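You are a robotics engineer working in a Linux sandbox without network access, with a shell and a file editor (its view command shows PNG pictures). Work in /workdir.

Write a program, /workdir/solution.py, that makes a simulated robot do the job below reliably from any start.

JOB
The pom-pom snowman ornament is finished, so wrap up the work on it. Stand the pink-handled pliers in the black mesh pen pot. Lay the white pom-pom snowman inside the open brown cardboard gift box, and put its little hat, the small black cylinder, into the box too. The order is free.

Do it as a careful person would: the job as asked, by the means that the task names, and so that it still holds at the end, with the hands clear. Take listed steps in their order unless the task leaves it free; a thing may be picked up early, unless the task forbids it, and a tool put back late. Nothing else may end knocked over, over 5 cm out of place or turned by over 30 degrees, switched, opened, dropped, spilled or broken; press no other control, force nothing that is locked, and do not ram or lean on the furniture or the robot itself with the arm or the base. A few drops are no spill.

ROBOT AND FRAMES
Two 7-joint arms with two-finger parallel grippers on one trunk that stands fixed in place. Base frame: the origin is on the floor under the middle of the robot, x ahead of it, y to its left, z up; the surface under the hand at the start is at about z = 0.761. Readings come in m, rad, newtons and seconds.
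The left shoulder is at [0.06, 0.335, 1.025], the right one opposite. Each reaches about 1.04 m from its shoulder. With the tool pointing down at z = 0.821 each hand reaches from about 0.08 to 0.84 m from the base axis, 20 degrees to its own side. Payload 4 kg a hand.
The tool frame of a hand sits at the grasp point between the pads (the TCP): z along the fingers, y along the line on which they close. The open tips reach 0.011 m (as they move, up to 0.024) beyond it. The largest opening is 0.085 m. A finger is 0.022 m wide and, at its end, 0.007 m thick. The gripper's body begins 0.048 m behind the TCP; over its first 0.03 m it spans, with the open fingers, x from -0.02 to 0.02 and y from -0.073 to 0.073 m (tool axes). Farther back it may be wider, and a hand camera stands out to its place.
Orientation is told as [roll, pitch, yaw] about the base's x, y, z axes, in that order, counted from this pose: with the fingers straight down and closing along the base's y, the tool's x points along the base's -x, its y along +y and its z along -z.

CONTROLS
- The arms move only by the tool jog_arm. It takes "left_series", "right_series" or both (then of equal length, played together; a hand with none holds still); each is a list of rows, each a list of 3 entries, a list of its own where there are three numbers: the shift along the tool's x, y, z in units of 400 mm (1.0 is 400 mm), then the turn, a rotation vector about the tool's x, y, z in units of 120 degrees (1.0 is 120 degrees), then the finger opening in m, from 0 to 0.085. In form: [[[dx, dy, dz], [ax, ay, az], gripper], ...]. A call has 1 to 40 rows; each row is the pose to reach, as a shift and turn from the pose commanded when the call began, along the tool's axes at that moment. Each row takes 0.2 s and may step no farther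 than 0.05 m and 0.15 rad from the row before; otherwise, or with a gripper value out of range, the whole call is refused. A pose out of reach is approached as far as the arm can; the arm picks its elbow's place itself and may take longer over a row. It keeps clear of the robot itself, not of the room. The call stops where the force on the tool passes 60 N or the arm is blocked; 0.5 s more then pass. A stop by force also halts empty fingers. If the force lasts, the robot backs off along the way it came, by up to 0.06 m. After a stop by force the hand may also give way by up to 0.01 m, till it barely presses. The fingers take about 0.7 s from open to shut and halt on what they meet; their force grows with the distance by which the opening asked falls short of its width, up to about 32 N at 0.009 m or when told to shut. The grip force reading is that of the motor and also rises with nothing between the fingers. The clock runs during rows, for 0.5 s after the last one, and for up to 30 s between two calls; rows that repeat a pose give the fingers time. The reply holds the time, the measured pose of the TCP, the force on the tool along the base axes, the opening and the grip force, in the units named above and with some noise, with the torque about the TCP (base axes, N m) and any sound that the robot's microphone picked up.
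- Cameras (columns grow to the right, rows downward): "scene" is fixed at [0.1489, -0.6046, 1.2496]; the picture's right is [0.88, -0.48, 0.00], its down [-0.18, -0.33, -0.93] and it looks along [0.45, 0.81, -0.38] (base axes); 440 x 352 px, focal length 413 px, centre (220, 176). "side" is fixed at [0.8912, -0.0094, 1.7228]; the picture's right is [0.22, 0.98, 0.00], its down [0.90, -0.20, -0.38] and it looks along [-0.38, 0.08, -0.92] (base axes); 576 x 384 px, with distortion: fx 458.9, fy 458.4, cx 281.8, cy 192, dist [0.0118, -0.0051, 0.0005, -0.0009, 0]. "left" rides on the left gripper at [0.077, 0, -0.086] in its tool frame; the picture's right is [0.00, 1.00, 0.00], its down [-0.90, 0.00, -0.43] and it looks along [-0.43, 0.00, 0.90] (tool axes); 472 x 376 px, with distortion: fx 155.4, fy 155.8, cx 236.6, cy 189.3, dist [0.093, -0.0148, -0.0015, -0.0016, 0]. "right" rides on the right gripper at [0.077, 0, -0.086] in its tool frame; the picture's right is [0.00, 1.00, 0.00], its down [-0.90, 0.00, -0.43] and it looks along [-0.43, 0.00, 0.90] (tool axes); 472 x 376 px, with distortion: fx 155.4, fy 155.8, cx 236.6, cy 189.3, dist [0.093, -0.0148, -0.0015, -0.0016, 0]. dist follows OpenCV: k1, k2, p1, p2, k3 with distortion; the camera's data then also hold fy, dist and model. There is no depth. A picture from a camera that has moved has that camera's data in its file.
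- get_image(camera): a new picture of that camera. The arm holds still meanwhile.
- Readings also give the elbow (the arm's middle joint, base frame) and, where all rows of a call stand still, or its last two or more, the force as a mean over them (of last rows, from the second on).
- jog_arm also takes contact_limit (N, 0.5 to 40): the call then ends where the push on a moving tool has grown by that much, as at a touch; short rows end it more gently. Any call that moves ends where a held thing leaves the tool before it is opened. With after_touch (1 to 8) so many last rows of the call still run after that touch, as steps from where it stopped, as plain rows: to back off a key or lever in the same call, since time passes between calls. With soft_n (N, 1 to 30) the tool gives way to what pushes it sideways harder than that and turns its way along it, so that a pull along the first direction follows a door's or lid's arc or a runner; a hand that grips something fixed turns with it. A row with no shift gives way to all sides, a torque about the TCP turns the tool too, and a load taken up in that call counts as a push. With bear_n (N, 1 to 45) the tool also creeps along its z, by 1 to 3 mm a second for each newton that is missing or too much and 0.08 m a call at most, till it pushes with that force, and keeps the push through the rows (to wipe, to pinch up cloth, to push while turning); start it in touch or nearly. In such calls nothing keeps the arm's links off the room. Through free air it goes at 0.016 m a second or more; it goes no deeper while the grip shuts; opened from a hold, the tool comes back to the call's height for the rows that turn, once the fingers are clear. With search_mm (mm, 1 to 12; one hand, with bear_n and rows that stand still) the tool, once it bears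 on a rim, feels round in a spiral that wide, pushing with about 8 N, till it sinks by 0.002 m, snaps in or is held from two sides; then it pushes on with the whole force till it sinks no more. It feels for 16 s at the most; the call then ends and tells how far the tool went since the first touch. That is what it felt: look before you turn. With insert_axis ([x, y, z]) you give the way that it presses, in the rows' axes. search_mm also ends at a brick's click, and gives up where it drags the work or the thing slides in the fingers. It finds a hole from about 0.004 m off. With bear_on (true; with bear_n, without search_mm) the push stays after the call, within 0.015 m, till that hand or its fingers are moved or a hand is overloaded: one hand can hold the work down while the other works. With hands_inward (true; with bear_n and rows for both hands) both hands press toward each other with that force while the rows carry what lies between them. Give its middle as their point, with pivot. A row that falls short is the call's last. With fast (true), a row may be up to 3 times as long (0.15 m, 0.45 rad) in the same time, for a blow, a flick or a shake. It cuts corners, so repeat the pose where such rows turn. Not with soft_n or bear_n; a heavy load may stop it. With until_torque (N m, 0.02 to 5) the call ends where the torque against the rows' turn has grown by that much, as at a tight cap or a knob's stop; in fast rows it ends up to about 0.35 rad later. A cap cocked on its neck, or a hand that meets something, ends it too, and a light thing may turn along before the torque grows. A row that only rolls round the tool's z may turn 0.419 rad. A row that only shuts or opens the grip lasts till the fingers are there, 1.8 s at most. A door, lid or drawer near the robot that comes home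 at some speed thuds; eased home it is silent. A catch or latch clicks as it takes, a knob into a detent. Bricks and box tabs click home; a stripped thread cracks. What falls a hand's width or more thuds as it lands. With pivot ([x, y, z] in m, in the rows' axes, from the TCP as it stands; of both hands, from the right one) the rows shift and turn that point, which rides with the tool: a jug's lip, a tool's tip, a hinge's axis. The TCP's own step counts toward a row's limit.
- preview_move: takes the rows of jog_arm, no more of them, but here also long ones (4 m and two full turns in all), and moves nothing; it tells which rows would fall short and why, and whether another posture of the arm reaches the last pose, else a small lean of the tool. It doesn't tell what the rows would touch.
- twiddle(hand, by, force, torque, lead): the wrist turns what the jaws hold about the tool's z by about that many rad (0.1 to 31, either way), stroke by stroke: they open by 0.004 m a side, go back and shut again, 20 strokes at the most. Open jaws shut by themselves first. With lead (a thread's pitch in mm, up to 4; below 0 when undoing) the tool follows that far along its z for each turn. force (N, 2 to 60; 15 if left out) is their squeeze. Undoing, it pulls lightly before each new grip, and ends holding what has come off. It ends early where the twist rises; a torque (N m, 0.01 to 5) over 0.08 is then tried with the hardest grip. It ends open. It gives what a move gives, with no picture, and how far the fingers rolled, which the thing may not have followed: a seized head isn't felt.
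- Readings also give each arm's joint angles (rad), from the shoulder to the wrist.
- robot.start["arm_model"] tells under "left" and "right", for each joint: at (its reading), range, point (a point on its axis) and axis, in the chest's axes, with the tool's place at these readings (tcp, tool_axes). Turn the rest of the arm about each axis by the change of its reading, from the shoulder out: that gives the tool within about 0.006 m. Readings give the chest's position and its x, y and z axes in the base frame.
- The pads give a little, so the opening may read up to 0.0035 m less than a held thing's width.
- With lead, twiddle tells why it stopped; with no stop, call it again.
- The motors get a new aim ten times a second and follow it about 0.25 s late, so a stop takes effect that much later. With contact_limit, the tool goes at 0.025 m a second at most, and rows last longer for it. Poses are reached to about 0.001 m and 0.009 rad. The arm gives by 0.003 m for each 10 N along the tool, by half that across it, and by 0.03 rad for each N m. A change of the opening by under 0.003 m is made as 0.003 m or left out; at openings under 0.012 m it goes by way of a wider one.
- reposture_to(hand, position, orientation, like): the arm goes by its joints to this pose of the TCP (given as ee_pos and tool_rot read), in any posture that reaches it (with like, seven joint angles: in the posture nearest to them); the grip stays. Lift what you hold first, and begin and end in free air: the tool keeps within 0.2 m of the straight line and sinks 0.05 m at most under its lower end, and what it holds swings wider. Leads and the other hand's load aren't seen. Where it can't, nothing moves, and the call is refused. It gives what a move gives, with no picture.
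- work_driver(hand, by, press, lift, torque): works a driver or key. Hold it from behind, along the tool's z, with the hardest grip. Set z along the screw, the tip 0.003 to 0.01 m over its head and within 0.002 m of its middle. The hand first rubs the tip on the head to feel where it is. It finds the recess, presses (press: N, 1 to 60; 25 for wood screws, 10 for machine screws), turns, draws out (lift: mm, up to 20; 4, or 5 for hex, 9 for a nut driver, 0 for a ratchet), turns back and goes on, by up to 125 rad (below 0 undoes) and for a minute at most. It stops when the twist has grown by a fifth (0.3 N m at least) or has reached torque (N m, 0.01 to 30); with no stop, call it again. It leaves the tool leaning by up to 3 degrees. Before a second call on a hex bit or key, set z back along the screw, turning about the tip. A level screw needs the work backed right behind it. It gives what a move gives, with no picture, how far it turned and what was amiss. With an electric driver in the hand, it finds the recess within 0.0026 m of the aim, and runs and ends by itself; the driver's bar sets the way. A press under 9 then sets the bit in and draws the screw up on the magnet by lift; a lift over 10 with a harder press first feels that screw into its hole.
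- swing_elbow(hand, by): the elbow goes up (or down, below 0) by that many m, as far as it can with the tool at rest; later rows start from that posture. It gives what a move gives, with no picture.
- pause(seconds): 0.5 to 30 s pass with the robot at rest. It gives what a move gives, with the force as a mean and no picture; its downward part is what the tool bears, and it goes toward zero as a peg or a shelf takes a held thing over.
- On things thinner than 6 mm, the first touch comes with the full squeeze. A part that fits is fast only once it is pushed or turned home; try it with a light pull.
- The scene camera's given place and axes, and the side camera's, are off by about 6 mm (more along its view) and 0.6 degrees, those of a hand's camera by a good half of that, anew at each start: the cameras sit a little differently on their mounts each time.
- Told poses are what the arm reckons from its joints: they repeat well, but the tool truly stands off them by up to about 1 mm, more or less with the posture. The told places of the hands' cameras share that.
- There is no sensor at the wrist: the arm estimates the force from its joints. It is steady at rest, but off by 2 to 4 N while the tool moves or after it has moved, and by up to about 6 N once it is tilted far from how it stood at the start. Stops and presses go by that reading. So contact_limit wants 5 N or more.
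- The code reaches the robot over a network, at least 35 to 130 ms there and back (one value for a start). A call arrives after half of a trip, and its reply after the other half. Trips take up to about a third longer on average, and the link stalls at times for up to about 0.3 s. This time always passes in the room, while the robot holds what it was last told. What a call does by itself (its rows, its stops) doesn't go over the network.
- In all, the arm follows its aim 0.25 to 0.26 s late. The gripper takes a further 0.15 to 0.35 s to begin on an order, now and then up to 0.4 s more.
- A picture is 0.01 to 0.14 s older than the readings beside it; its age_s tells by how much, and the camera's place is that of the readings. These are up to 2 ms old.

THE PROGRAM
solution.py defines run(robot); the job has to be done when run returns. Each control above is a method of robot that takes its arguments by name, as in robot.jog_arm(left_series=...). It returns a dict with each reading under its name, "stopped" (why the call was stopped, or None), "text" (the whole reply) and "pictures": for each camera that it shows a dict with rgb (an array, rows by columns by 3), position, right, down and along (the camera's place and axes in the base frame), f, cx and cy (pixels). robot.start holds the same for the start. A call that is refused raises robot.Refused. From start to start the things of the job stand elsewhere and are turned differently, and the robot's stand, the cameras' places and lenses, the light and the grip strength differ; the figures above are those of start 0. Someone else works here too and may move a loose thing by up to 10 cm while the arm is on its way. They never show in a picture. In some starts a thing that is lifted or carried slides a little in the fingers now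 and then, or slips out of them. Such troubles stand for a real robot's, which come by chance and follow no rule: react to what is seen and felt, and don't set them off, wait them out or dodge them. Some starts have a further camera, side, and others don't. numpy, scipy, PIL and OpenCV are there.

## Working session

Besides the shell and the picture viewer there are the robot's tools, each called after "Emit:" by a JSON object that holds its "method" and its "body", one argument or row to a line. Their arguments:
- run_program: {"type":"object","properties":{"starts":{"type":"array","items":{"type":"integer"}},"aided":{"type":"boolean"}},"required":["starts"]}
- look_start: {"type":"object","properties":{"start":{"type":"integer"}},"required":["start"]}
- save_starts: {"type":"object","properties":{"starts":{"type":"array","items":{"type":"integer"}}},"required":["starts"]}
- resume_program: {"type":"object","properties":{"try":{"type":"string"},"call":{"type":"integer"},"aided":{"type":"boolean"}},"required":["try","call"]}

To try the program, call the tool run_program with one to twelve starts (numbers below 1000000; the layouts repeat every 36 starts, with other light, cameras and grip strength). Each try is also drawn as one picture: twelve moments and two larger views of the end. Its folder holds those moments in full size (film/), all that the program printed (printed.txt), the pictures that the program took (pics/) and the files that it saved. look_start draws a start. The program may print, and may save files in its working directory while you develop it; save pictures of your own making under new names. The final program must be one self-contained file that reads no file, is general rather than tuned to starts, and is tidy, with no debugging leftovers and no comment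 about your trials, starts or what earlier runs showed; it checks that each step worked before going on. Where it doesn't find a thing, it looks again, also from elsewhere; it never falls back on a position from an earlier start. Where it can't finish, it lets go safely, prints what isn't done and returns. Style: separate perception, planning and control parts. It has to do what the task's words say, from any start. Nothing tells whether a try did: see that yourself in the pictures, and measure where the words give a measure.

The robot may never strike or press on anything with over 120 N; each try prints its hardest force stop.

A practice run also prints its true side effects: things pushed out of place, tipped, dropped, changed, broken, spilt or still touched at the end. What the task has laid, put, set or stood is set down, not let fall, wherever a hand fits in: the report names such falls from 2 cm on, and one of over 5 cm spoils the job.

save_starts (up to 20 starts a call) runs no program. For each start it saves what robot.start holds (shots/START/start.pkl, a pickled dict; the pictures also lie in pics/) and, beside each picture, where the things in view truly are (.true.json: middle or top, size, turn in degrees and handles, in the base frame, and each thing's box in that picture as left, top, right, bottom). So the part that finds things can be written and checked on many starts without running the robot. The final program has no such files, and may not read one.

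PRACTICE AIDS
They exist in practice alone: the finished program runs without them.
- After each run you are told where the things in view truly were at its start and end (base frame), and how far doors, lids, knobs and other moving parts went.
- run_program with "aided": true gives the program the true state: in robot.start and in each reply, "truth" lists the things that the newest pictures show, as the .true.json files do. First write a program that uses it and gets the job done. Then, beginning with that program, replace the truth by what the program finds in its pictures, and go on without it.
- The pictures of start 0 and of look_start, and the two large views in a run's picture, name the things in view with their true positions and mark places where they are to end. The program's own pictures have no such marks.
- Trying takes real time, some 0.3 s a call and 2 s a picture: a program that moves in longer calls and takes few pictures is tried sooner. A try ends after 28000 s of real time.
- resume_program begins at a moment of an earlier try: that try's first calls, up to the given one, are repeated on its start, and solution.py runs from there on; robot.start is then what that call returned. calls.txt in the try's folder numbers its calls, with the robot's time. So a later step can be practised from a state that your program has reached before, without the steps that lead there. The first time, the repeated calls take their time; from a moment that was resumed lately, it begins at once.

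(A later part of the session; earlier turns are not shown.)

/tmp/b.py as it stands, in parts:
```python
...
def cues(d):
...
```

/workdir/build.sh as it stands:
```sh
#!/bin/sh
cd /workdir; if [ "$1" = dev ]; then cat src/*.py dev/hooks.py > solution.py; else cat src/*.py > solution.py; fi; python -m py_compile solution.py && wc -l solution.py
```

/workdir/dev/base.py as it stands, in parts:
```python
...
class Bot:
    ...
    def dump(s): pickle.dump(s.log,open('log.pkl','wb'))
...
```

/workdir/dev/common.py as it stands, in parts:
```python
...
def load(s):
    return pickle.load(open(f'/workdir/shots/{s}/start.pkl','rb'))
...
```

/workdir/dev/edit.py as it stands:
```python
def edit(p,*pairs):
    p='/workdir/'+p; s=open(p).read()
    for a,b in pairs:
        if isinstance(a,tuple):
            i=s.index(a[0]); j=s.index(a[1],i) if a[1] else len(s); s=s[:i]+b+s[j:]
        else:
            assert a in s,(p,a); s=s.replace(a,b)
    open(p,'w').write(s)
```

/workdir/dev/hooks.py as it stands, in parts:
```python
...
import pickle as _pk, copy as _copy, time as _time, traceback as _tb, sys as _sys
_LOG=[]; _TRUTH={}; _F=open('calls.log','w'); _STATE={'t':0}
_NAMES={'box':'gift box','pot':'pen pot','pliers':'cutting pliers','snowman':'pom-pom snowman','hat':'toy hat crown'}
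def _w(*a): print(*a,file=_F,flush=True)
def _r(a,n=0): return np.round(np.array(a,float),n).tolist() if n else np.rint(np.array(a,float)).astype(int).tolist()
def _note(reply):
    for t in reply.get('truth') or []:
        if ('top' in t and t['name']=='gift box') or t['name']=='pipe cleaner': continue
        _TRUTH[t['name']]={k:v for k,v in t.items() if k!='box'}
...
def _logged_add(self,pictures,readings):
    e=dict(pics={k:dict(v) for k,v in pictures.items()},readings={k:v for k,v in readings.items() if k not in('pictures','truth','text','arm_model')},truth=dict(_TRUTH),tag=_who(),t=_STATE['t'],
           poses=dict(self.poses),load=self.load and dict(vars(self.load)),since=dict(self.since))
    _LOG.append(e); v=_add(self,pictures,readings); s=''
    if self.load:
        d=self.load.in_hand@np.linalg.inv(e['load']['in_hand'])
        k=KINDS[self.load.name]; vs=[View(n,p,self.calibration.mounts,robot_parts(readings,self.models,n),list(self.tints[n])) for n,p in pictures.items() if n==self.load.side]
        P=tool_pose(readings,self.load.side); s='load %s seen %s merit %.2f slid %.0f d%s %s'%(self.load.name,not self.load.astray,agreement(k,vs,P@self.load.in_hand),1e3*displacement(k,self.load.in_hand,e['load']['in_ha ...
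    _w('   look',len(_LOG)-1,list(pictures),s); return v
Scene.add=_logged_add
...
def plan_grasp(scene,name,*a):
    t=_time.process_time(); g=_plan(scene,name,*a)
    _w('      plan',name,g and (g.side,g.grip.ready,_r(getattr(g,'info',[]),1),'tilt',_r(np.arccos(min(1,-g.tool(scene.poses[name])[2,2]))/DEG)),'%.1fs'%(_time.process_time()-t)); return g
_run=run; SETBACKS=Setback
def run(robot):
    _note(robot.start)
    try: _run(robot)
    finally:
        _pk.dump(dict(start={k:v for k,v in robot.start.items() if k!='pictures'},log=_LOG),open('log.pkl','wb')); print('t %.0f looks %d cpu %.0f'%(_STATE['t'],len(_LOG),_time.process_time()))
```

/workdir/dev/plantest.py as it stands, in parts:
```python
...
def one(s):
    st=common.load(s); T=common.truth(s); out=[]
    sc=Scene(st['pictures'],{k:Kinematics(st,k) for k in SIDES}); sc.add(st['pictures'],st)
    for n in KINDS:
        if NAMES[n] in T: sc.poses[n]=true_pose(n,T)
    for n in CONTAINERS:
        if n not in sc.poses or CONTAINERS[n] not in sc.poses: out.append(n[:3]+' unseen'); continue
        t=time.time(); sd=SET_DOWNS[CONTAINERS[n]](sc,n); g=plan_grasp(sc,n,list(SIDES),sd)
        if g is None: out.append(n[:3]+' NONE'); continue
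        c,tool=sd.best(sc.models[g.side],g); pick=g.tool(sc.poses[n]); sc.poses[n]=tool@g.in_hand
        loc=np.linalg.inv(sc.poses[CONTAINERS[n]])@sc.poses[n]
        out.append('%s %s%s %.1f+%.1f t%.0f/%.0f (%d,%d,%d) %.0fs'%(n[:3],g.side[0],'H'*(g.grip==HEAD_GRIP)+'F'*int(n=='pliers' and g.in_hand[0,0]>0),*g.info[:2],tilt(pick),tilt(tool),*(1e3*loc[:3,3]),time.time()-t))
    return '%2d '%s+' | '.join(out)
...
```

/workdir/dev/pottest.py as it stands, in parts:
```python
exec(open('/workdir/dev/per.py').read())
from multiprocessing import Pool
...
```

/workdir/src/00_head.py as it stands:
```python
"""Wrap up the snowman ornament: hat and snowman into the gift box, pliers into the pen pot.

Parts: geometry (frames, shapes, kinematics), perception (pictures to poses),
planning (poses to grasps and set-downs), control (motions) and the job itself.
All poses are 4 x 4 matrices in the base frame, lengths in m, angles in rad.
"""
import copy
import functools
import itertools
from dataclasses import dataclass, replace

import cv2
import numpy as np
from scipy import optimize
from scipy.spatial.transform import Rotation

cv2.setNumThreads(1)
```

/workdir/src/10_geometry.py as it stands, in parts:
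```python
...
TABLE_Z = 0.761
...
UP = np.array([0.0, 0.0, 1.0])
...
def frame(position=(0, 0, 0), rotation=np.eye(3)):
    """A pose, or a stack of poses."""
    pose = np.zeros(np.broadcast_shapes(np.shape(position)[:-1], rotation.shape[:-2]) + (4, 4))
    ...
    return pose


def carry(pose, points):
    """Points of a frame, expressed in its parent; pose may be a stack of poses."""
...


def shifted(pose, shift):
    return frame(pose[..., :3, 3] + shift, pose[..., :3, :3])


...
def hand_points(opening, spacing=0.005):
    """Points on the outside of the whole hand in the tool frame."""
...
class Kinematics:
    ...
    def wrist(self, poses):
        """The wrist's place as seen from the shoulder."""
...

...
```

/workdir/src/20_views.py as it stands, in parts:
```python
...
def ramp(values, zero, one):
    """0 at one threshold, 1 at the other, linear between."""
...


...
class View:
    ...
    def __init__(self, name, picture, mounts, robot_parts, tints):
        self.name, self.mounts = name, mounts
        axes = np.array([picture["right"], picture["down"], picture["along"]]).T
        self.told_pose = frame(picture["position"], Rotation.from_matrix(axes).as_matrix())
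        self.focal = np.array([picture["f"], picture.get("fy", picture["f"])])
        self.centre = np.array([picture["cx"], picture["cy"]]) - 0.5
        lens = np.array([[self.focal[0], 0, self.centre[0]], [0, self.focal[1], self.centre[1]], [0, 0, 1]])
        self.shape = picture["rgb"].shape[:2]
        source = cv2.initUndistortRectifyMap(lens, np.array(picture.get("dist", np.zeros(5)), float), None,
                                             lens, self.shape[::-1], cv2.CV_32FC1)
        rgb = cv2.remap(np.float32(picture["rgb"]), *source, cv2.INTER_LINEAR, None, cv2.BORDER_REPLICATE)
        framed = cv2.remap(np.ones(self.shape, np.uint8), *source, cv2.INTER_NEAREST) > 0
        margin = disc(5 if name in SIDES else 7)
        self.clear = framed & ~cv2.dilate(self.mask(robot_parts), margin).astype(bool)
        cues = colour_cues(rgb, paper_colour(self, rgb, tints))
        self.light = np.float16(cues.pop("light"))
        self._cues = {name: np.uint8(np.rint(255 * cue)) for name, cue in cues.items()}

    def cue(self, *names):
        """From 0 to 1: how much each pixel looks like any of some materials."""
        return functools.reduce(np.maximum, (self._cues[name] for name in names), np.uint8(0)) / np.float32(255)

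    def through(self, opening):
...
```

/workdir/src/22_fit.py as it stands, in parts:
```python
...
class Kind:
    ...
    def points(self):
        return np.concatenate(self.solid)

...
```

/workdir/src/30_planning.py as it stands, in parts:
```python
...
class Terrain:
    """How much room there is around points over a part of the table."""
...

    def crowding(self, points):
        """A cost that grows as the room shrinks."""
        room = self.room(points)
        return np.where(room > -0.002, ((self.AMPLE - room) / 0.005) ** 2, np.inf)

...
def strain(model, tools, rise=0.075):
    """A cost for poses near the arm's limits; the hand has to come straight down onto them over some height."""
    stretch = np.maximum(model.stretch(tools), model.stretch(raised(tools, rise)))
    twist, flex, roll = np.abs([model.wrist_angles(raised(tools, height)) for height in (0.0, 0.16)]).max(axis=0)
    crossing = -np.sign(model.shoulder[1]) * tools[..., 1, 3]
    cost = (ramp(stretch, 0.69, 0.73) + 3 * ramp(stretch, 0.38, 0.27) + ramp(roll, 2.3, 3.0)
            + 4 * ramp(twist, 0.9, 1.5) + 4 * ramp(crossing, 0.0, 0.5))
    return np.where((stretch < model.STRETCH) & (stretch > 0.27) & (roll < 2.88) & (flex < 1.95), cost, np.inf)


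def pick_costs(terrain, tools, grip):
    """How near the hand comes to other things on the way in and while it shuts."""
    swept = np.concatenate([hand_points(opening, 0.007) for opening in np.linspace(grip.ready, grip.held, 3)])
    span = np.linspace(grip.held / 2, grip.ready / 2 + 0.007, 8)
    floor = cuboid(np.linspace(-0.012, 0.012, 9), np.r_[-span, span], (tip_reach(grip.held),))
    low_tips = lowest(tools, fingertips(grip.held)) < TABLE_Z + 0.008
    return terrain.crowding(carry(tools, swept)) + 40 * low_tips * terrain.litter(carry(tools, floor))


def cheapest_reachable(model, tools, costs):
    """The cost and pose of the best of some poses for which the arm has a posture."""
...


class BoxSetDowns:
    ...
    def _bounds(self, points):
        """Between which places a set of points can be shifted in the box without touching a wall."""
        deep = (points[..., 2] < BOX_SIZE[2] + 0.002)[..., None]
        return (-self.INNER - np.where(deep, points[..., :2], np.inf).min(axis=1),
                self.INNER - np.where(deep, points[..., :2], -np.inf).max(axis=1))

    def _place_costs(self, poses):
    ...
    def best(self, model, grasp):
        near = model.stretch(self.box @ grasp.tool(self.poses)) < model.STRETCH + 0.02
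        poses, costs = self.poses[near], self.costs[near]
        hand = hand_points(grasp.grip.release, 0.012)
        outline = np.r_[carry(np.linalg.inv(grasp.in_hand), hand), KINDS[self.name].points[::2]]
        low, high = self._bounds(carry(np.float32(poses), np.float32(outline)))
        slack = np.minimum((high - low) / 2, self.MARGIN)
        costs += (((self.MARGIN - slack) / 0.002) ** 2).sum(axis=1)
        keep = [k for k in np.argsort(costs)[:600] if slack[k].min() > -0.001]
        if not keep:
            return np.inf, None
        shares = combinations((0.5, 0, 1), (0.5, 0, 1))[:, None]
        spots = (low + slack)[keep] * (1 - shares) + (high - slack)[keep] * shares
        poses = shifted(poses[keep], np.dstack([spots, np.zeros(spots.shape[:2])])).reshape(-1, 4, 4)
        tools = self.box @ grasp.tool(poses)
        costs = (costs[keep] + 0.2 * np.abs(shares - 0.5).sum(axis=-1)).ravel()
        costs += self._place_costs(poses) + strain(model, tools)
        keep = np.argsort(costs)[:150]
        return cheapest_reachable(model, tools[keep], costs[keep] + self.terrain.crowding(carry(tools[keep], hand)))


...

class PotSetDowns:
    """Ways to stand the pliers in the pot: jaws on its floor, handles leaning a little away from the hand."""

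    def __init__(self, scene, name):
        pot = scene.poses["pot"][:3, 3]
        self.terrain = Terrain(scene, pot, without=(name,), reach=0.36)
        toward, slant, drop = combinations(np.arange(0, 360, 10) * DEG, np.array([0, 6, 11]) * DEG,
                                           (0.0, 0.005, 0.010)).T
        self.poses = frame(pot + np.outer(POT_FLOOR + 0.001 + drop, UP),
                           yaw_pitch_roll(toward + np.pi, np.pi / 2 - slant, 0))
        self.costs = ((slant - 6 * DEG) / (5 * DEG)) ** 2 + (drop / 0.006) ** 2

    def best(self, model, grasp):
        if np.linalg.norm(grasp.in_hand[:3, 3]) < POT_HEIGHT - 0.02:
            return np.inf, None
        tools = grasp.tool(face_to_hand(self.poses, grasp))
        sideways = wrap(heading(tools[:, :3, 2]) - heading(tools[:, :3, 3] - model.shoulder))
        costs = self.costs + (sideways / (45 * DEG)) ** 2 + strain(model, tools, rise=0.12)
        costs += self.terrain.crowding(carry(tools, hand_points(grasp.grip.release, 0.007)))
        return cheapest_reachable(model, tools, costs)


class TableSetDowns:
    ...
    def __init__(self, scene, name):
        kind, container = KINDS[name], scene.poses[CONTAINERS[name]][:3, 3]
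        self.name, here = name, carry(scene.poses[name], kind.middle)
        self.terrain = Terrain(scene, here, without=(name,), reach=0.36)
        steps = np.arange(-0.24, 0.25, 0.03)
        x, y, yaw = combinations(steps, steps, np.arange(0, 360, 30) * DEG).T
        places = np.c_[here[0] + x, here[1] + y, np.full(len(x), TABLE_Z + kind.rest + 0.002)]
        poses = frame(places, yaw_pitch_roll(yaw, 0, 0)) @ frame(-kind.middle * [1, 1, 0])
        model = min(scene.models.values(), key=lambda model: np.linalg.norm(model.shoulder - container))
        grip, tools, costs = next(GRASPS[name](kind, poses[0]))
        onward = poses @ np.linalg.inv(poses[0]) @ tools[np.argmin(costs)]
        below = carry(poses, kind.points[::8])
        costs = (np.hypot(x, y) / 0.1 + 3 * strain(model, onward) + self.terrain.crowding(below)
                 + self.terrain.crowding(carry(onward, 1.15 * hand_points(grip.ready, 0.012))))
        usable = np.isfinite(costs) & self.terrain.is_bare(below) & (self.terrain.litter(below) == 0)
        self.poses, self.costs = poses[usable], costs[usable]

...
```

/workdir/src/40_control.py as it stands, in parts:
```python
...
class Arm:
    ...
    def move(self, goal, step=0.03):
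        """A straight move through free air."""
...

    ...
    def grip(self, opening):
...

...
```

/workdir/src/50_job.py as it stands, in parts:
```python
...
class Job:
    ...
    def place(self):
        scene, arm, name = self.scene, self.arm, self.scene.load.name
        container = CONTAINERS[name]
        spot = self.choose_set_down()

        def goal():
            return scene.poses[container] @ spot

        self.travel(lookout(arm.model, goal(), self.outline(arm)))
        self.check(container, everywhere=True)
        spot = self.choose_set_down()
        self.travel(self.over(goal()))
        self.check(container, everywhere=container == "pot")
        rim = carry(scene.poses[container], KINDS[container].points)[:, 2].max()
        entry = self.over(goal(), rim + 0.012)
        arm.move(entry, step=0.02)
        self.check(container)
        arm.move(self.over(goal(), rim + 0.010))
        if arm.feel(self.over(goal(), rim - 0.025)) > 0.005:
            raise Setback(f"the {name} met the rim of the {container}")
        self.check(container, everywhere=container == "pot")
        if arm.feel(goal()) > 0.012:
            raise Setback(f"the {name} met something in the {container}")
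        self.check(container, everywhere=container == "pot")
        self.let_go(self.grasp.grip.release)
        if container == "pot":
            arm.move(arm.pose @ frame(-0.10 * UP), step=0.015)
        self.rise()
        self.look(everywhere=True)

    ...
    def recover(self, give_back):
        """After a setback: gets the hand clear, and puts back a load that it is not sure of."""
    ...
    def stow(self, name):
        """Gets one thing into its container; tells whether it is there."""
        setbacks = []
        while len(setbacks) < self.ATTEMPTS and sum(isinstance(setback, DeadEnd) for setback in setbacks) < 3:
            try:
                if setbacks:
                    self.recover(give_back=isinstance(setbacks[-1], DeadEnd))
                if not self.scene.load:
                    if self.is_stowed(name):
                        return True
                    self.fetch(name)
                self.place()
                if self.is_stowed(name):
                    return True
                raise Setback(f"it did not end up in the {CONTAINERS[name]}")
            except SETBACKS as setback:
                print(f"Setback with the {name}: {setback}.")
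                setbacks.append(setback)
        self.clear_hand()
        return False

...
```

```bash
cd /workdir && cat > /tmp/e.py <<'EOF'
import sys; sys.path.insert(0,'/workdir/dev')
from edit import edit
edit('src/30_planning.py',
("""    crossing = -np.sign(model.shoulder[1]) * tools[..., 1, 3]
""","""    crossing = -np.sign(model.shoulder[1]) * tools[..., 1, 3]
    wrist_height = model.wrist(tools)[..., 2] + model.shoulder[2] - TABLE_Z
"""),
("""            + 4 * ramp(twist, 0.9, 1.5) + 4 * ramp(crossing, 0.0, 0.5))
    return np.where((stretch < model.STRETCH) & (stretch > 0.27) & (roll < 2.88) & (flex < 1.95), cost, np.inf)
""","""            + 4 * ramp(twist, 0.9, 1.5) + 4 * ramp(crossing, 0.0, 0.5) + 4 * ramp(wrist_height, 0.15, 0.10))
    possible = (stretch < model.STRETCH) & (stretch > 0.27) & (roll < 2.88) & (flex < 1.95) & (wrist_height > 0.10)
    return np.where(possible, cost, np.inf)
"""),
("""        self.terrain = Terrain(scene, pot, without=(name,), reach=0.36)
        toward""","""        self.terrain = Terrain(scene, pot, without=(name,), reach=0.45)
        toward"""),
("""        costs += self.terrain.crowding(carry(tools, hand_points(grasp.grip.release, 0.007)))
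        return cheapest_reachable(model, tools, costs)
""","""        hand = hand_points(grasp.grip.release, 0.007)
        costs += self.terrain.crowding(np.hstack([carry(tools, hand), carry(drawn_back(tools), hand)]))
        return cheapest_reachable(model, tools, costs)
"""),
("""class PotSetDowns:
""","""def drawn_back(tools):
    \"\"\"Tool poses with the fingers drawn out from around the standing pliers, and no lower than before.\"\"\"
    return shifted(tools, np.maximum(-0.10 * tools[..., :3, 2], [-np.inf, -np.inf, 0]))


class PotSetDowns:
"""))
edit('src/50_job.py',
("arm.move(arm.pose @ frame(-0.10 * UP), step=0.015)","arm.move(drawn_back(arm.pose), step=0.015)"),
("""                    self.recover(give_back=isinstance(setbacks[-1], DeadEnd))
""","""                    again = len(setbacks) > 1 and setbacks[-1].args == setbacks[-2].args
                    self.recover(give_back=again or isinstance(setbacks[-1], DeadEnd))
"""))
edit('dev/hooks.py',
("_LOG=[];","import faulthandler as _fh, resource as _rs; _FH=open('fault.log','w'); _fh.enable(_FH); _ST=open('log.stream','wb')\n_LOG=[];"),
("    _LOG.append(e); v=","    _LOG.append(e); _pk.dump(e,_ST); _ST.flush(); v="),
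("_w('   look',len(_LOG)-1,list(pictures),s)","_w('   look',len(_LOG)-1,list(pictures),s); _FH.write('%d %d\\n'%(len(_LOG)-1,_rs.getrusage(0).ru_maxrss//1024)); _FH.flush()"),
("    _note(robot.start)\n","    _note(robot.start); _pk.dump({k:v for k,v in robot.start.items() if k!='pictures'},_ST); _FH.write(str([_rs.getrlimit(k) for k in (_rs.RLIMIT_AS,_rs.RLIMIT_CPU,_rs.RLIMIT_FSIZE,_rs.RLIMIT_DATA)])+'\\n')\n"),
("print('t %.0f looks %d cpu %.0f'%(_STATE['t'],len(_LOG),_time.process_time()))","print('t %.0f looks %d cpu %.0f mem %d'%(_STATE['t'],len(_LOG),_time.process_time(),_rs.getrusage(0).ru_maxrss//1024)); __import__('os').remove('log.stream')"))
EOF
python /tmp/e.py; ./build.sh dev; rm -rf runs/00[3-9]*/pics runs/01[0-6]*/pics; du -sh runs
```

```text
1874 solution.py
2.8G	runs
```

Emit:
{"method": "run_program", "body": {
  "starts": [111,142,109],
  "aided": true
}}

```text
start 111: the program ran to its end; ended at 180 s after 135 calls; force stops 0; side effects: none; picture: runs/019_start111/film.png
truly, at the start (base frame, m): cutting pliers middle [0.503, 0.083, 0.766], turned 165.0 degrees; pen pot middle [0.773, 0.26, 0.81], turned -16.0 degrees; pom-pom snowman middle [0.635, -0.128, 0.784]; gift box top [0.482, -0.051, 0.765], turned 128.0 degrees; toy hat crown middle [0.446, -0.244, 0.772], turned 123.0 degrees; gift box middle [0.482, -0.051, 0.796], turned 128.0 degrees; checked ribbon middle [0.507, 0.197, 0.766], its own corners [[0.498, 0.223, 0.763], [0.475, 0.145, 0.761], [0.476, 0.145, 0.77], [0.498, 0.223, 0.772]], 36% lying open; pliers handle middle [0.508, 0.104, 0.766], turned to -0.0 degrees (shut 0.0, open 38.0); ribbon spool middle [0.514, 0.2, 0.767], turned -24.0 degrees; pipe cleaner middle [0.579, 0.205, 0.763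]; grey second winding arch middle [0.563, 0.287, 0.769], turned to 0.0 degrees (shut 0.0, open 120.0); pom-pom maker middle [0.569, 0.3, 0.771], turned -15.0 degrees; pipe cleaner middle [0.626, 0.1, 0.763]; grey first winding arch middle [0.574, 0.312, 0.769], turned to -0.0 degrees (shut 0.0, open 120.0); brown second winding arch middle [0.576, 0.343, 0.769], turned to -0.0 degrees (shut 0.0, open 120.0); pom-pom maker middle [0.592, 0.347, 0.771], turned -70.0 degrees
truly, at the end (base frame, m): cutting pliers middle [0.791, 0.266, 0.838], turned -79.0 degrees; pen pot middle [0.773, 0.26, 0.81], turned -16.0 degrees; pom-pom snowman middle [0.48, -0.046, 0.789]; gift box top [0.479, -0.052, 0.765], turned 129.0 degrees; toy hat crown middle [0.45, -0.05, 0.777], turned 45.0 degrees; gift box middle [0.479, -0.052, 0.796], turned 129.0 degrees; pliers handle middle [0.77, 0.27, 0.833], turned to -0.0 degrees (shut 0.0, open 38.0); brown first winding arch middle [0.608, 0.35, 0.769], turned to 0.0 degrees (shut 0.0, open 120.0); pom-pom maker middle [0.592, 0.347, 0.771], turned -70.0 degrees; pom-pom maker middle [0.569, 0.3, 0.771], turned -15.0 degrees; grey first winding arch middle [0.574, 0.312, 0.769], turned to -0.0 degrees (shut 0.0, open 120.0); grey second winding arch middle [0.563, 0.287, 0.769], turned to 0.0 degrees (shut 0.0, open 120.0); brown second winding arch middle [0.576, 0.343, 0.769], turned to -0.0 degrees (shut 0.0, open 120.0); pipe cleaner middle [0.579, 0.205, 0.763]; ribbon spool middle [0.514, 0.2, 0.767], turned -24.0 degrees; pipe cleaner middle [0.624, 0.095, 0.763]
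truly, parts that move: pliers handle turns from 0 (shut) to 38 (open) degrees: -0 at the start, -0 to -0 on the way, -0 at the end; grey second winding arch turns from 0 (shut) to 120 (open) degrees: 0 at the start, 0 to 0 on the way, 0 at the end; grey first winding arch turns from 0 (shut) to 120 (open) degrees: -0 at the start, -0 to -0 on the way, -0 at the end; brown second winding arch turns from 0 (shut) to 120 (open) degrees: -0 at the start, -0 to -0 on the way, -0 at the end; glue gun trigger turns from 0 (shut) to 16 (open) degrees: -0 at the start, -0 to -0 on the way, -0 at the end; wire stand turns from 0 (shut) to 100 (open) degrees: -0 at the start, -0 to -0 on the way, -0 at the end; heat switch slides from 0 (shut) to 5 (open) mm: -0 at the start, -0 to -0 on the way, -0 at the end; brown first winding arch turns from 0 (shut) to 120 (open) degrees: 0 at the start, 0 to 0 on the way, 0 at the end
Setback with the hat: the right hand did not get through (stopped in row 6 (right hand): the held thing left the tool; the commanded pose is now the measured one).
Done: the hat into the box.
Done: the snowman into the box.
Done: the pliers into the pot.
t 180 looks 45 cpu 49 mem 480

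start 142: the program ran to its end; ended at 226 s after 176 calls; force stops 0; side effects: none; picture: runs/019_start142/film.png
truly, at the start (base frame, m): cutting pliers middle [0.776, 0.227, 0.766], turned -176.0 degrees; pen pot middle [0.776, 0.143, 0.81], turned 2.0 degrees; pom-pom snowman middle [0.685, -0.178, 0.784]; gift box top [0.727, -0.08, 0.765], turned 175.0 degrees; toy hat crown middle [0.517, -0.162, 0.772], turned 61.0 degrees; gift box middle [0.727, -0.08, 0.796], turned 175.0 degrees; checked ribbon middle [0.557, 0.147, 0.766], its own corners [[0.548, 0.173, 0.763], [0.525, 0.095, 0.761], [0.526, 0.095, 0.77], [0.548, 0.173, 0.772]], 36% lying open; ribbon spool middle [0.564, 0.15, 0.767], turned -24.0 degrees; glue gun middle [0.706, -0.258, 0.81], turned 48.0 degrees; grey second winding arch middle [0.613, 0.237, 0.769], turned to 0.0 degrees (shut 0.0, open 120.0); glue gun trigger middle [0.696, -0.269, 0.791], turned to -0.0 degrees (shut 0.0, open 16.0); pipe cleaner middle [0.629, 0.155, 0.763]; pom-pom maker middle [0.619, 0.25, 0.771], turned -15.0 degrees; grey first winding arch middle [0.624, 0.262, 0.769], turned to -0.0 degrees (shut 0.0, open 120.0); brown second winding arch middle [0.626, 0.293, 0.769], turned to -0.0 degrees (shut 0.0, open 120.0); pom-pom maker middle [0.642, 0.297, 0.771], turned -70.0 degrees
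truly, at the end (base frame, m): cutting pliers middle [0.797, 0.149, 0.843], turned 172.0 degrees; pen pot middle [0.776, 0.143, 0.81], turned 2.0 degrees; pom-pom snowman middle [0.729, -0.081, 0.789]; gift box top [0.727, -0.08, 0.765], turned 175.0 degrees; toy hat crown middle [0.746, -0.057, 0.776], turned -56.0 degrees; gift box middle [0.727, -0.08, 0.796], turned 175.0 degrees; pliers handle middle [0.794, 0.128, 0.842], turned to 0.0 degrees (shut 0.0, open 38.0); pipe cleaner middle [0.629, 0.155, 0.763]; grey second winding arch middle [0.613, 0.237, 0.769], turned to 0.0 degrees (shut 0.0, open 120.0); pom-pom maker middle [0.619, 0.25, 0.771], turned -15.0 degrees; pipe cleaner middle [0.676, 0.05, 0.763]; grey first winding arch middle [0.624, 0.262, 0.769], turned to -0.0 degrees (shut 0.0, open 120.0); ribbon spool middle [0.564, 0.15, 0.767], turned -24.0 degrees; checked ribbon middle [0.557, 0.147, 0.766], its own corners [[0.548, 0.173, 0.763], [0.525, 0.095, 0.761], [0.526, 0.095, 0.77], [0.548, 0.173, 0.772]], 36% lying open; pom-pom maker middle [0.642, 0.297, 0.771], turned -70.0 degrees; brown first winding arch middle [0.658, 0.3, 0.769], turned to 0.0 degrees (shut 0.0, open 120.0)
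truly, parts that move: grey second winding arch turns from 0 (shut) to 120 (open) degrees: 0 at the start, 0 to 0 on the way, 0 at the end; glue gun trigger turns from 0 (shut) to 16 (open) degrees: -0 at the start, -0 to -0 on the way, -0 at the end; grey first winding arch turns from 0 (shut) to 120 (open) degrees: -0 at the start, -0 to -0 on the way, -0 at the end; brown second winding arch turns from 0 (shut) to 120 (open) degrees: -0 at the start, -0 to -0 on the way, -0 at the end; brown first winding arch turns from 0 (shut) to 120 (open) degrees: 0 at the start, 0 to 0 on the way, 0 at the end; wire stand turns from 0 (shut) to 100 (open) degrees: -0 at the start, -0 to -0 on the way, -0 at the end; heat switch slides from 0 (shut) to 5 (open) mm: -0 at the start, -0 to -0 on the way, -0 at the end; pliers handle turns from 0 (shut) to 38 (open) degrees: -0 at the start, -0 to 5.1 on the way, 0 at the end
Setback with the hat: the cameras show the hat out of place.
Setback with the pliers: the left hand did not get through (stopped in row 7 (left hand): the held thing left the tool; the commanded pose is now the measured one).
Setback with the pliers: the left hand did not get through (stopped in row 7 (left hand): the held thing left the tool; the commanded pose is now the measured one).
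Setback with the pliers: it lay badly and had to be moved first.
Done: the hat into the box.
Done: the snowman into the box.
Done: the pliers into the pot.
t 225 looks 59 cpu 55 mem 564

start 109: the program ran to its end; ended at 142 s after 114 calls; force stops 0; side effects: none; picture: runs/019_start109/film.png
truly, at the start (base frame, m): cutting pliers middle [0.709, 0.069, 0.772], turned 104.0 degrees; pen pot middle [0.827, 0.229, 0.81], turned -123.0 degrees; pom-pom snowman middle [0.685, -0.178, 0.784]; gift box top [0.747, -0.073, 0.765], turned 179.0 degrees; toy hat crown middle [0.587, -0.232, 0.772], turned 117.0 degrees; gift box middle [0.747, -0.073, 0.796], turned 179.0 degrees; checked ribbon middle [0.557, 0.147, 0.766], its own corners [[0.548, 0.173, 0.763], [0.525, 0.095, 0.761], [0.526, 0.095, 0.77], [0.548, 0.173, 0.772]], 36% lying open; ribbon spool middle [0.564, 0.15, 0.767], turned -24.0 degrees; grey second winding arch middle [0.613, 0.237, 0.769], turned to 0.0 degrees (shut 0.0, open 120.0); pom-pom maker middle [0.619, 0.25, 0.771], turned -15.0 degrees; pipe cleaner middle [0.629, 0.155, 0.764]; grey first winding arch middle [0.624, 0.262, 0.769], turned to -0.0 degrees (shut 0.0, open 120.0); brown second winding arch middle [0.626, 0.293, 0.769], turned to -0.0 degrees (shut 0.0, open 120.0); pom-pom maker middle [0.642, 0.297, 0.771], turned -70.0 degrees; brown first winding arch middle [0.658, 0.3, 0.769], turned to 0.0 degrees (shut 0.0, open 120.0)
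truly, at the end (base frame, m): cutting pliers middle [0.809, 0.225, 0.84], turned -14.0 degrees; pen pot middle [0.827, 0.229, 0.81], turned -123.0 degrees; pom-pom snowman middle [0.755, -0.073, 0.79]; gift box top [0.747, -0.073, 0.765], turned 179.0 degrees; toy hat crown middle [0.771, -0.051, 0.776], turned -42.0 degrees; gift box middle [0.747, -0.073, 0.796], turned 179.0 degrees; pliers handle middle [0.816, 0.245, 0.839], turned to 0.0 degrees (shut 0.0, open 38.0); brown first winding arch middle [0.658, 0.3, 0.769], turned to 0.0 degrees (shut 0.0, open 120.0); pom-pom maker middle [0.642, 0.297, 0.771], turned -70.0 degrees; grey first winding arch middle [0.624, 0.262, 0.769], turned to -0.0 degrees (shut 0.0, open 120.0); pom-pom maker middle [0.619, 0.25, 0.771], turned -15.0 degrees; brown second winding arch middle [0.626, 0.293, 0.769], turned to -0.0 degrees (shut 0.0, open 120.0); grey second winding arch middle [0.613, 0.237, 0.769], turned to 0.0 degrees (shut 0.0, open 120.0); pipe cleaner middle [0.629, 0.155, 0.763]; ribbon spool middle [0.564, 0.15, 0.767], turned -24.0 degrees; pipe cleaner middle [0.675, 0.056, 0.763]
truly, parts that move: grey second winding arch turns from 0 (shut) to 120 (open) degrees: 0 at the start, 0 to 0 on the way, 0 at the end; grey first winding arch turns from 0 (shut) to 120 (open) degrees: -0 at the start, -0 to -0 on the way, -0 at the end; brown second winding arch turns from 0 (shut) to 120 (open) degrees: -0 at the start, -0 to -0 on the way, -0 at the end; brown first winding arch turns from 0 (shut) to 120 (open) degrees: 0 at the start, 0 to 0 on the way, 0 at the end; pliers handle turns from 0 (shut) to 38 (open) degrees: 0.2 at the start, -0 to 0.2 on the way, 0 at the end; wire stand turns from 0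 (shut) to 100 (open) degrees: -0 at the start, -0 to -0 on the way, -0 at the end; heat switch slides from 0 (shut) to 5 (open) mm: -0 at the start, -0 to -0 on the way, -0 at the end; glue gun trigger turns from 0 (shut) to 16 (open) degrees: -0 at the start, -0 to -0 on the way, -0 at the end
Done: the hat into the box.
Done: the snowman into the box.
Done: the pliers into the pot.
t 142 looks 38 cpu 28 mem 450
```

```bash
cd /workdir && head -1 runs/019_start111/fault.log; tail -n +2 runs/019_start142/fault.log | tr '\n' ';'; echo; ls -l --time-style=full-iso runs/018_start111/ runs/018_start112/ runs/018_start110/ | cut -c24-100; ls -l --time-style=full-iso runs/018_start111/pics | tail -5 | cut -c24-100; cat /sys/fs/cgroup/memory.max /sys/fs/cgroup/memory.events 2>/dev/null; dmesg 2>&1 | tail -3; cat runs/018_start111/pics/$(ls runs/018_start111/pics | grep json | tail -1) | head -c 600
```

```text
[(-1, -1), (-1, -1), (-1, -1), (-1, -1)]
0 200;1 215;2 223;3 235;4 254;5 353;6 353;7 353;8 353;9 353;10 387;11 387;12 387;13 387;14 387;15 387;16 387;17 387;18 387;19 387;20 387;21 484;22 484;23 484;24 484;25 484;26 484;27 484;28 484;29 484;30 484;31 484;32 484;33 484;34 484;35 484;36 484;37 510;38 510;39 510;40 510;41 510;42 543;43 543;44 543;45 543;46 543;47 543;48 545;49 564;50 564;51 564;52 564;53 564;54 564;55 564;56 564;57 564;58 564;


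t    10766 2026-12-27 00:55:49.010270731 +0000 calls.log
t     2469 1970-01-01 00:00:00.000000000 +0000 calls.txt
t     4096 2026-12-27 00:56:03.694271351 +0000 film
t  1120426 1970-01-01 00:00:00.000000000 +0000 film.png
t 37762122 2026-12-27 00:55:49.038270733 +0000 log.pkl
t     4096 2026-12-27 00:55:48.742291949 +0000 pics
t      192 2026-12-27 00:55:49.038270733 +0000 printed.txt
t    91313 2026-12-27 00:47:54.770246978 +0000 solution.py



t    9752 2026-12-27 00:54:37.302267707 +0000 calls.log
t    2075 1970-01-01 00:00:00.000000000 +0000 calls.txt
t    4096 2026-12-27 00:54:54.578268436 +0000 film
t 1112239 1970-01-01 00:00:00.000000000 +0000 film.png
t    4096 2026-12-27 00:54:37.269561718 +0000 pics
t     226 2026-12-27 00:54:18.606658279 +0000 printed.txt
t   91313 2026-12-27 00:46:53.402075254 +0000 solution.py



t     9457 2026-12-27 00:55:15.846269333 +0000 calls.log
t     2200 1970-01-01 00:00:00.000000000 +0000 calls.txt
t     4096 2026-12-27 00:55:32.070270017 +0000 film
t  1274948 1970-01-01 00:00:00.000000000 +0000 film.png
t 34486044 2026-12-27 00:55:15.858269333 +0000 log.pkl
t     4096 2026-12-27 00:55:15.310181937 +0000 pics
t      113 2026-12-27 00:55:15.858269333 +0000 printed.txt
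t    91313 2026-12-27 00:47:49.418250503 +0000 solution.py
t 248250 1970-01-01 00:00:00.000000000 +0000 122_scene.png
t    275 1970-01-01 00:00:00.000000000 +0000 123_side.json
t 302051 1970-01-01 00:00:00.000000000 +0000 123_side.png
t    281 1970-01-01 00:00:00.000000000 +0000 125_left.json
t 201291 1970-01-01 00:00:00.000000000 +0000 125_left.png
bash: line 146: dmesg: command not found
{"position": [0.6265, 0.0762, 1.0143], "right": [-0.2219, -0.9751, -0.0023], "down": [-0.8219, 0.1859, 0.5384], "along": [-0.5245, 0.1213, -0.8427], "f": 155.4, "cx": 236.6, "cy": 189.3, "fy": 155.8, "dist": [0.093, -0.0148, -0.0015, -0.0016, 0], "model": "radial", "age_s": 0.043}
```

```bash
cd /workdir && grep -n "crowding\|\.room(\|litter\|is_bare\|_cues" src/*.py dev/*.py | grep -v "^src/30" | cut -c1-140; cat > /tmp/e.py <<'EOF'
import sys; sys.path.insert(0,'/workdir/dev')
from edit import edit
edit('src/00_head.py',("import itertools\n","import itertools\nimport zlib\n"))
edit('src/20_views.py',
("""        self._cues = {name: np.uint8(np.rint(255 * cue)) for name, cue in cues.items()}
""","""        self._packed = {name: zlib.compress(np.uint8(np.rint(255 * cue)), 1) for name, cue in cues.items()}
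"""),
("""        return functools.reduce(np.maximum, (self._cues[name] for name in names), np.uint8(0)) / np.float32(255)
""","""        cues = (np.frombuffer(zlib.decompress(self._packed[name]), np.uint8).reshape(self.shape) for name in names)
        return functools.reduce(np.maximum, cues, np.uint8(0)) / np.float32(255)
"""))
edit('src/10_geometry.py',
("""def shifted(pose, shift):""",'''def in_batches(measure, poses, points):
    """A measure of some points of a frame in each of many poses, taken a few at a time to spare memory."""
    return np.concatenate([measure(carry(batch, points)) for batch in np.array_split(poses, len(poses) // 64 + 1)])


def shifted(pose, shift):'''))
edit('src/30_planning.py',
('''    def crowding(self, points):
        """A cost that grows as the room shrinks."""
        room = self.room(points)
''','''    def crowding(self, poses, points):
        """For each pose of some points, a cost that grows as their room shrinks."""
        room = in_batches(self.room, poses, points)
'''),
("terrain.crowding(carry(tools, swept))","terrain.crowding(tools, swept)"),
("""        return (-self.INNER - np.where(deep, points[..., :2], np.inf).min(axis=1),
                self.INNER - np.where(deep, points[..., :2], -np.inf).max(axis=1))
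""","""        return np.stack([-self.INNER - np.where(deep, points[..., :2], np.inf).min(axis=1),
                         self.INNER - np.where(deep, points[..., :2], -np.inf).max(axis=1)], axis=1)
"""),
("self._bounds(carry(np.float32(poses), np.float32(outline)))","in_batches(self._bounds, np.float32(poses), np.float32(outline)).swapaxes(0, 1)"),
("self.terrain.crowding(carry(tools[keep], hand))","self.terrain.crowding(tools[keep], hand)"),
("self.terrain.crowding(np.hstack([carry(tools, hand), carry(drawn_back(tools), hand)]))","np.maximum(self.terrain.crowding(tools, hand), self.terrain.crowding(drawn_back(tools), hand))"),
("""        below = carry(poses, kind.points[::8])
        costs = (np.hypot(x, y) / 0.1 + 3 * strain(model, onward) + self.terrain.crowding(below)
                 + self.terrain.crowding(carry(onward, 1.15 * hand_points(grip.ready, 0.012))))
""","""        costs = (np.hypot(x, y) / 0.1 + 3 * strain(model, onward) + self.terrain.crowding(poses, kind.points[::8])
                 + self.terrain.crowding(onward, 1.15 * hand_points(grip.ready, 0.012)))
        below = carry(poses, kind.points[::8])
"""),
("""        return cheapest_reachable(model, tools,
                                  self.costs + strain(model, tools) + self.terrain.crowding(carry(tools, hand)))
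""","""        return cheapest_reachable(model, tools, self.costs + strain(model, tools) + self.terrain.crowding(tools, hand))
"""))
edit('dev/plantest.py',("%.1f+%.1f","%.1f"),("*g.info[:2]","c"))
edit('dev/hooks.py',("    _LOG.append(e); _pk.dump(e,_ST); _ST.flush(); v=","    _LOG.append(0); _pk.dump(e,_ST); _ST.flush(); v="),
 ("_pk.dump(dict(start={k:v for k,v in robot.start.items() if k!='pictures'},log=_LOG),open('log.pkl','wb')); ",""),
 ("; __import__('os').remove('log.stream')",""),(",_r(getattr(g,'info',[]),1)",""),("g.grip.ready,","_r(g.grip.ready*1e3),"),
 ("_FH.write(str([_rs.getrlimit(k) for k in (_rs.RLIMIT_AS,_rs.RLIMIT_CPU,_rs.RLIMIT_FSIZE,_rs.RLIMIT_DATA)])+'\\n')","pass"))
EOF
python /tmp/e.py; cat > dev/unstream.py <<'EOF'
import pickle,glob,os
for f in glob.glob('/workdir/runs/*/log.stream'):
    items=[]; h=open(f,'rb')
    try:
        while True: items.append(pickle.load(h))
    except Exception: pass
    pickle.dump(dict(start=items[0],log=items[1:]),open(f.replace('.stream','.pkl'),'wb')); os.remove(f)
EOF
sed -i '1a exec(open("/workdir/dev/unstream.py").read())' dev/brief.py
./build.sh; sed -i '/^for v in sc.views/,/print(v.name/d' /tmp/m.py; python /tmp/m.py; awk 'length>120{print FILENAME": "FNR": "length}' src/*.py
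```

```text
src/20_views.py:58:        cues = colour_cues(rgb, paper_colour(self, rgb, tints))
src/20_views.py:60:        self._cues = {name: np.uint8(np.rint(255 * cue)) for name, cue in cues.items()}
src/20_views.py:64:        return functools.reduce(np.maximum, (self._cues[name] for name in names), np.uint8(0)) / np.float32(255)
src/20_views.py:156:def colour_cues(rgb, paper):
dev/t7.py:3:_cc=colour_cues
dev/t7.py:4:def colour_cues(rgb,paper):
1825 solution.py
numpy VmHWM28584 RssAnon12748 RssFile15836
import VmHWM 112452 RssAnon53588 RssFile49644
log VmHWM 137936 RssAnon88288 RssFile49648
add VmHWM 221944 RssAnon 138736 RssFile58308
add VmHWM 222084 RssAnon 138736 RssFile58308
add VmHWM 225936 RssAnon 142540 RssFile58308
add VmHWM 227872 RssAnon 144500 RssFile58308
add VmHWM 234032 RssAnon 150896 RssFile58372
box VmHWM 234032 RssAnon 150924 RssFile59396
pot VmHWM 234032 RssAnon 150944 RssFile59396
pliers VmHWM 234032 RssAnon 167480 RssFile59524
snowman VmHWM 234032 RssAnon 167484 RssFile59524
hat VmHWM 234032 RssAnon 167484 RssFile59524
sd hat VmHWM 234032 RssAnon 167876 RssFile59588
plan hat VmHWM 234032 RssAnon 167900 RssFile59832
sd snowman VmHWM 234032 RssAnon 168208 RssFile59832
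plan snowman VmHWM 234032 RssAnon 168208 RssFile59832
sd pliers VmHWM 234032 RssAnon 168208 RssFile59832
plan pliers VmHWM 234032 RssAnon 168220 RssFile59832
```

```bash
cd /workdir && ./build.sh dev
```

```text
1880 solution.py
```

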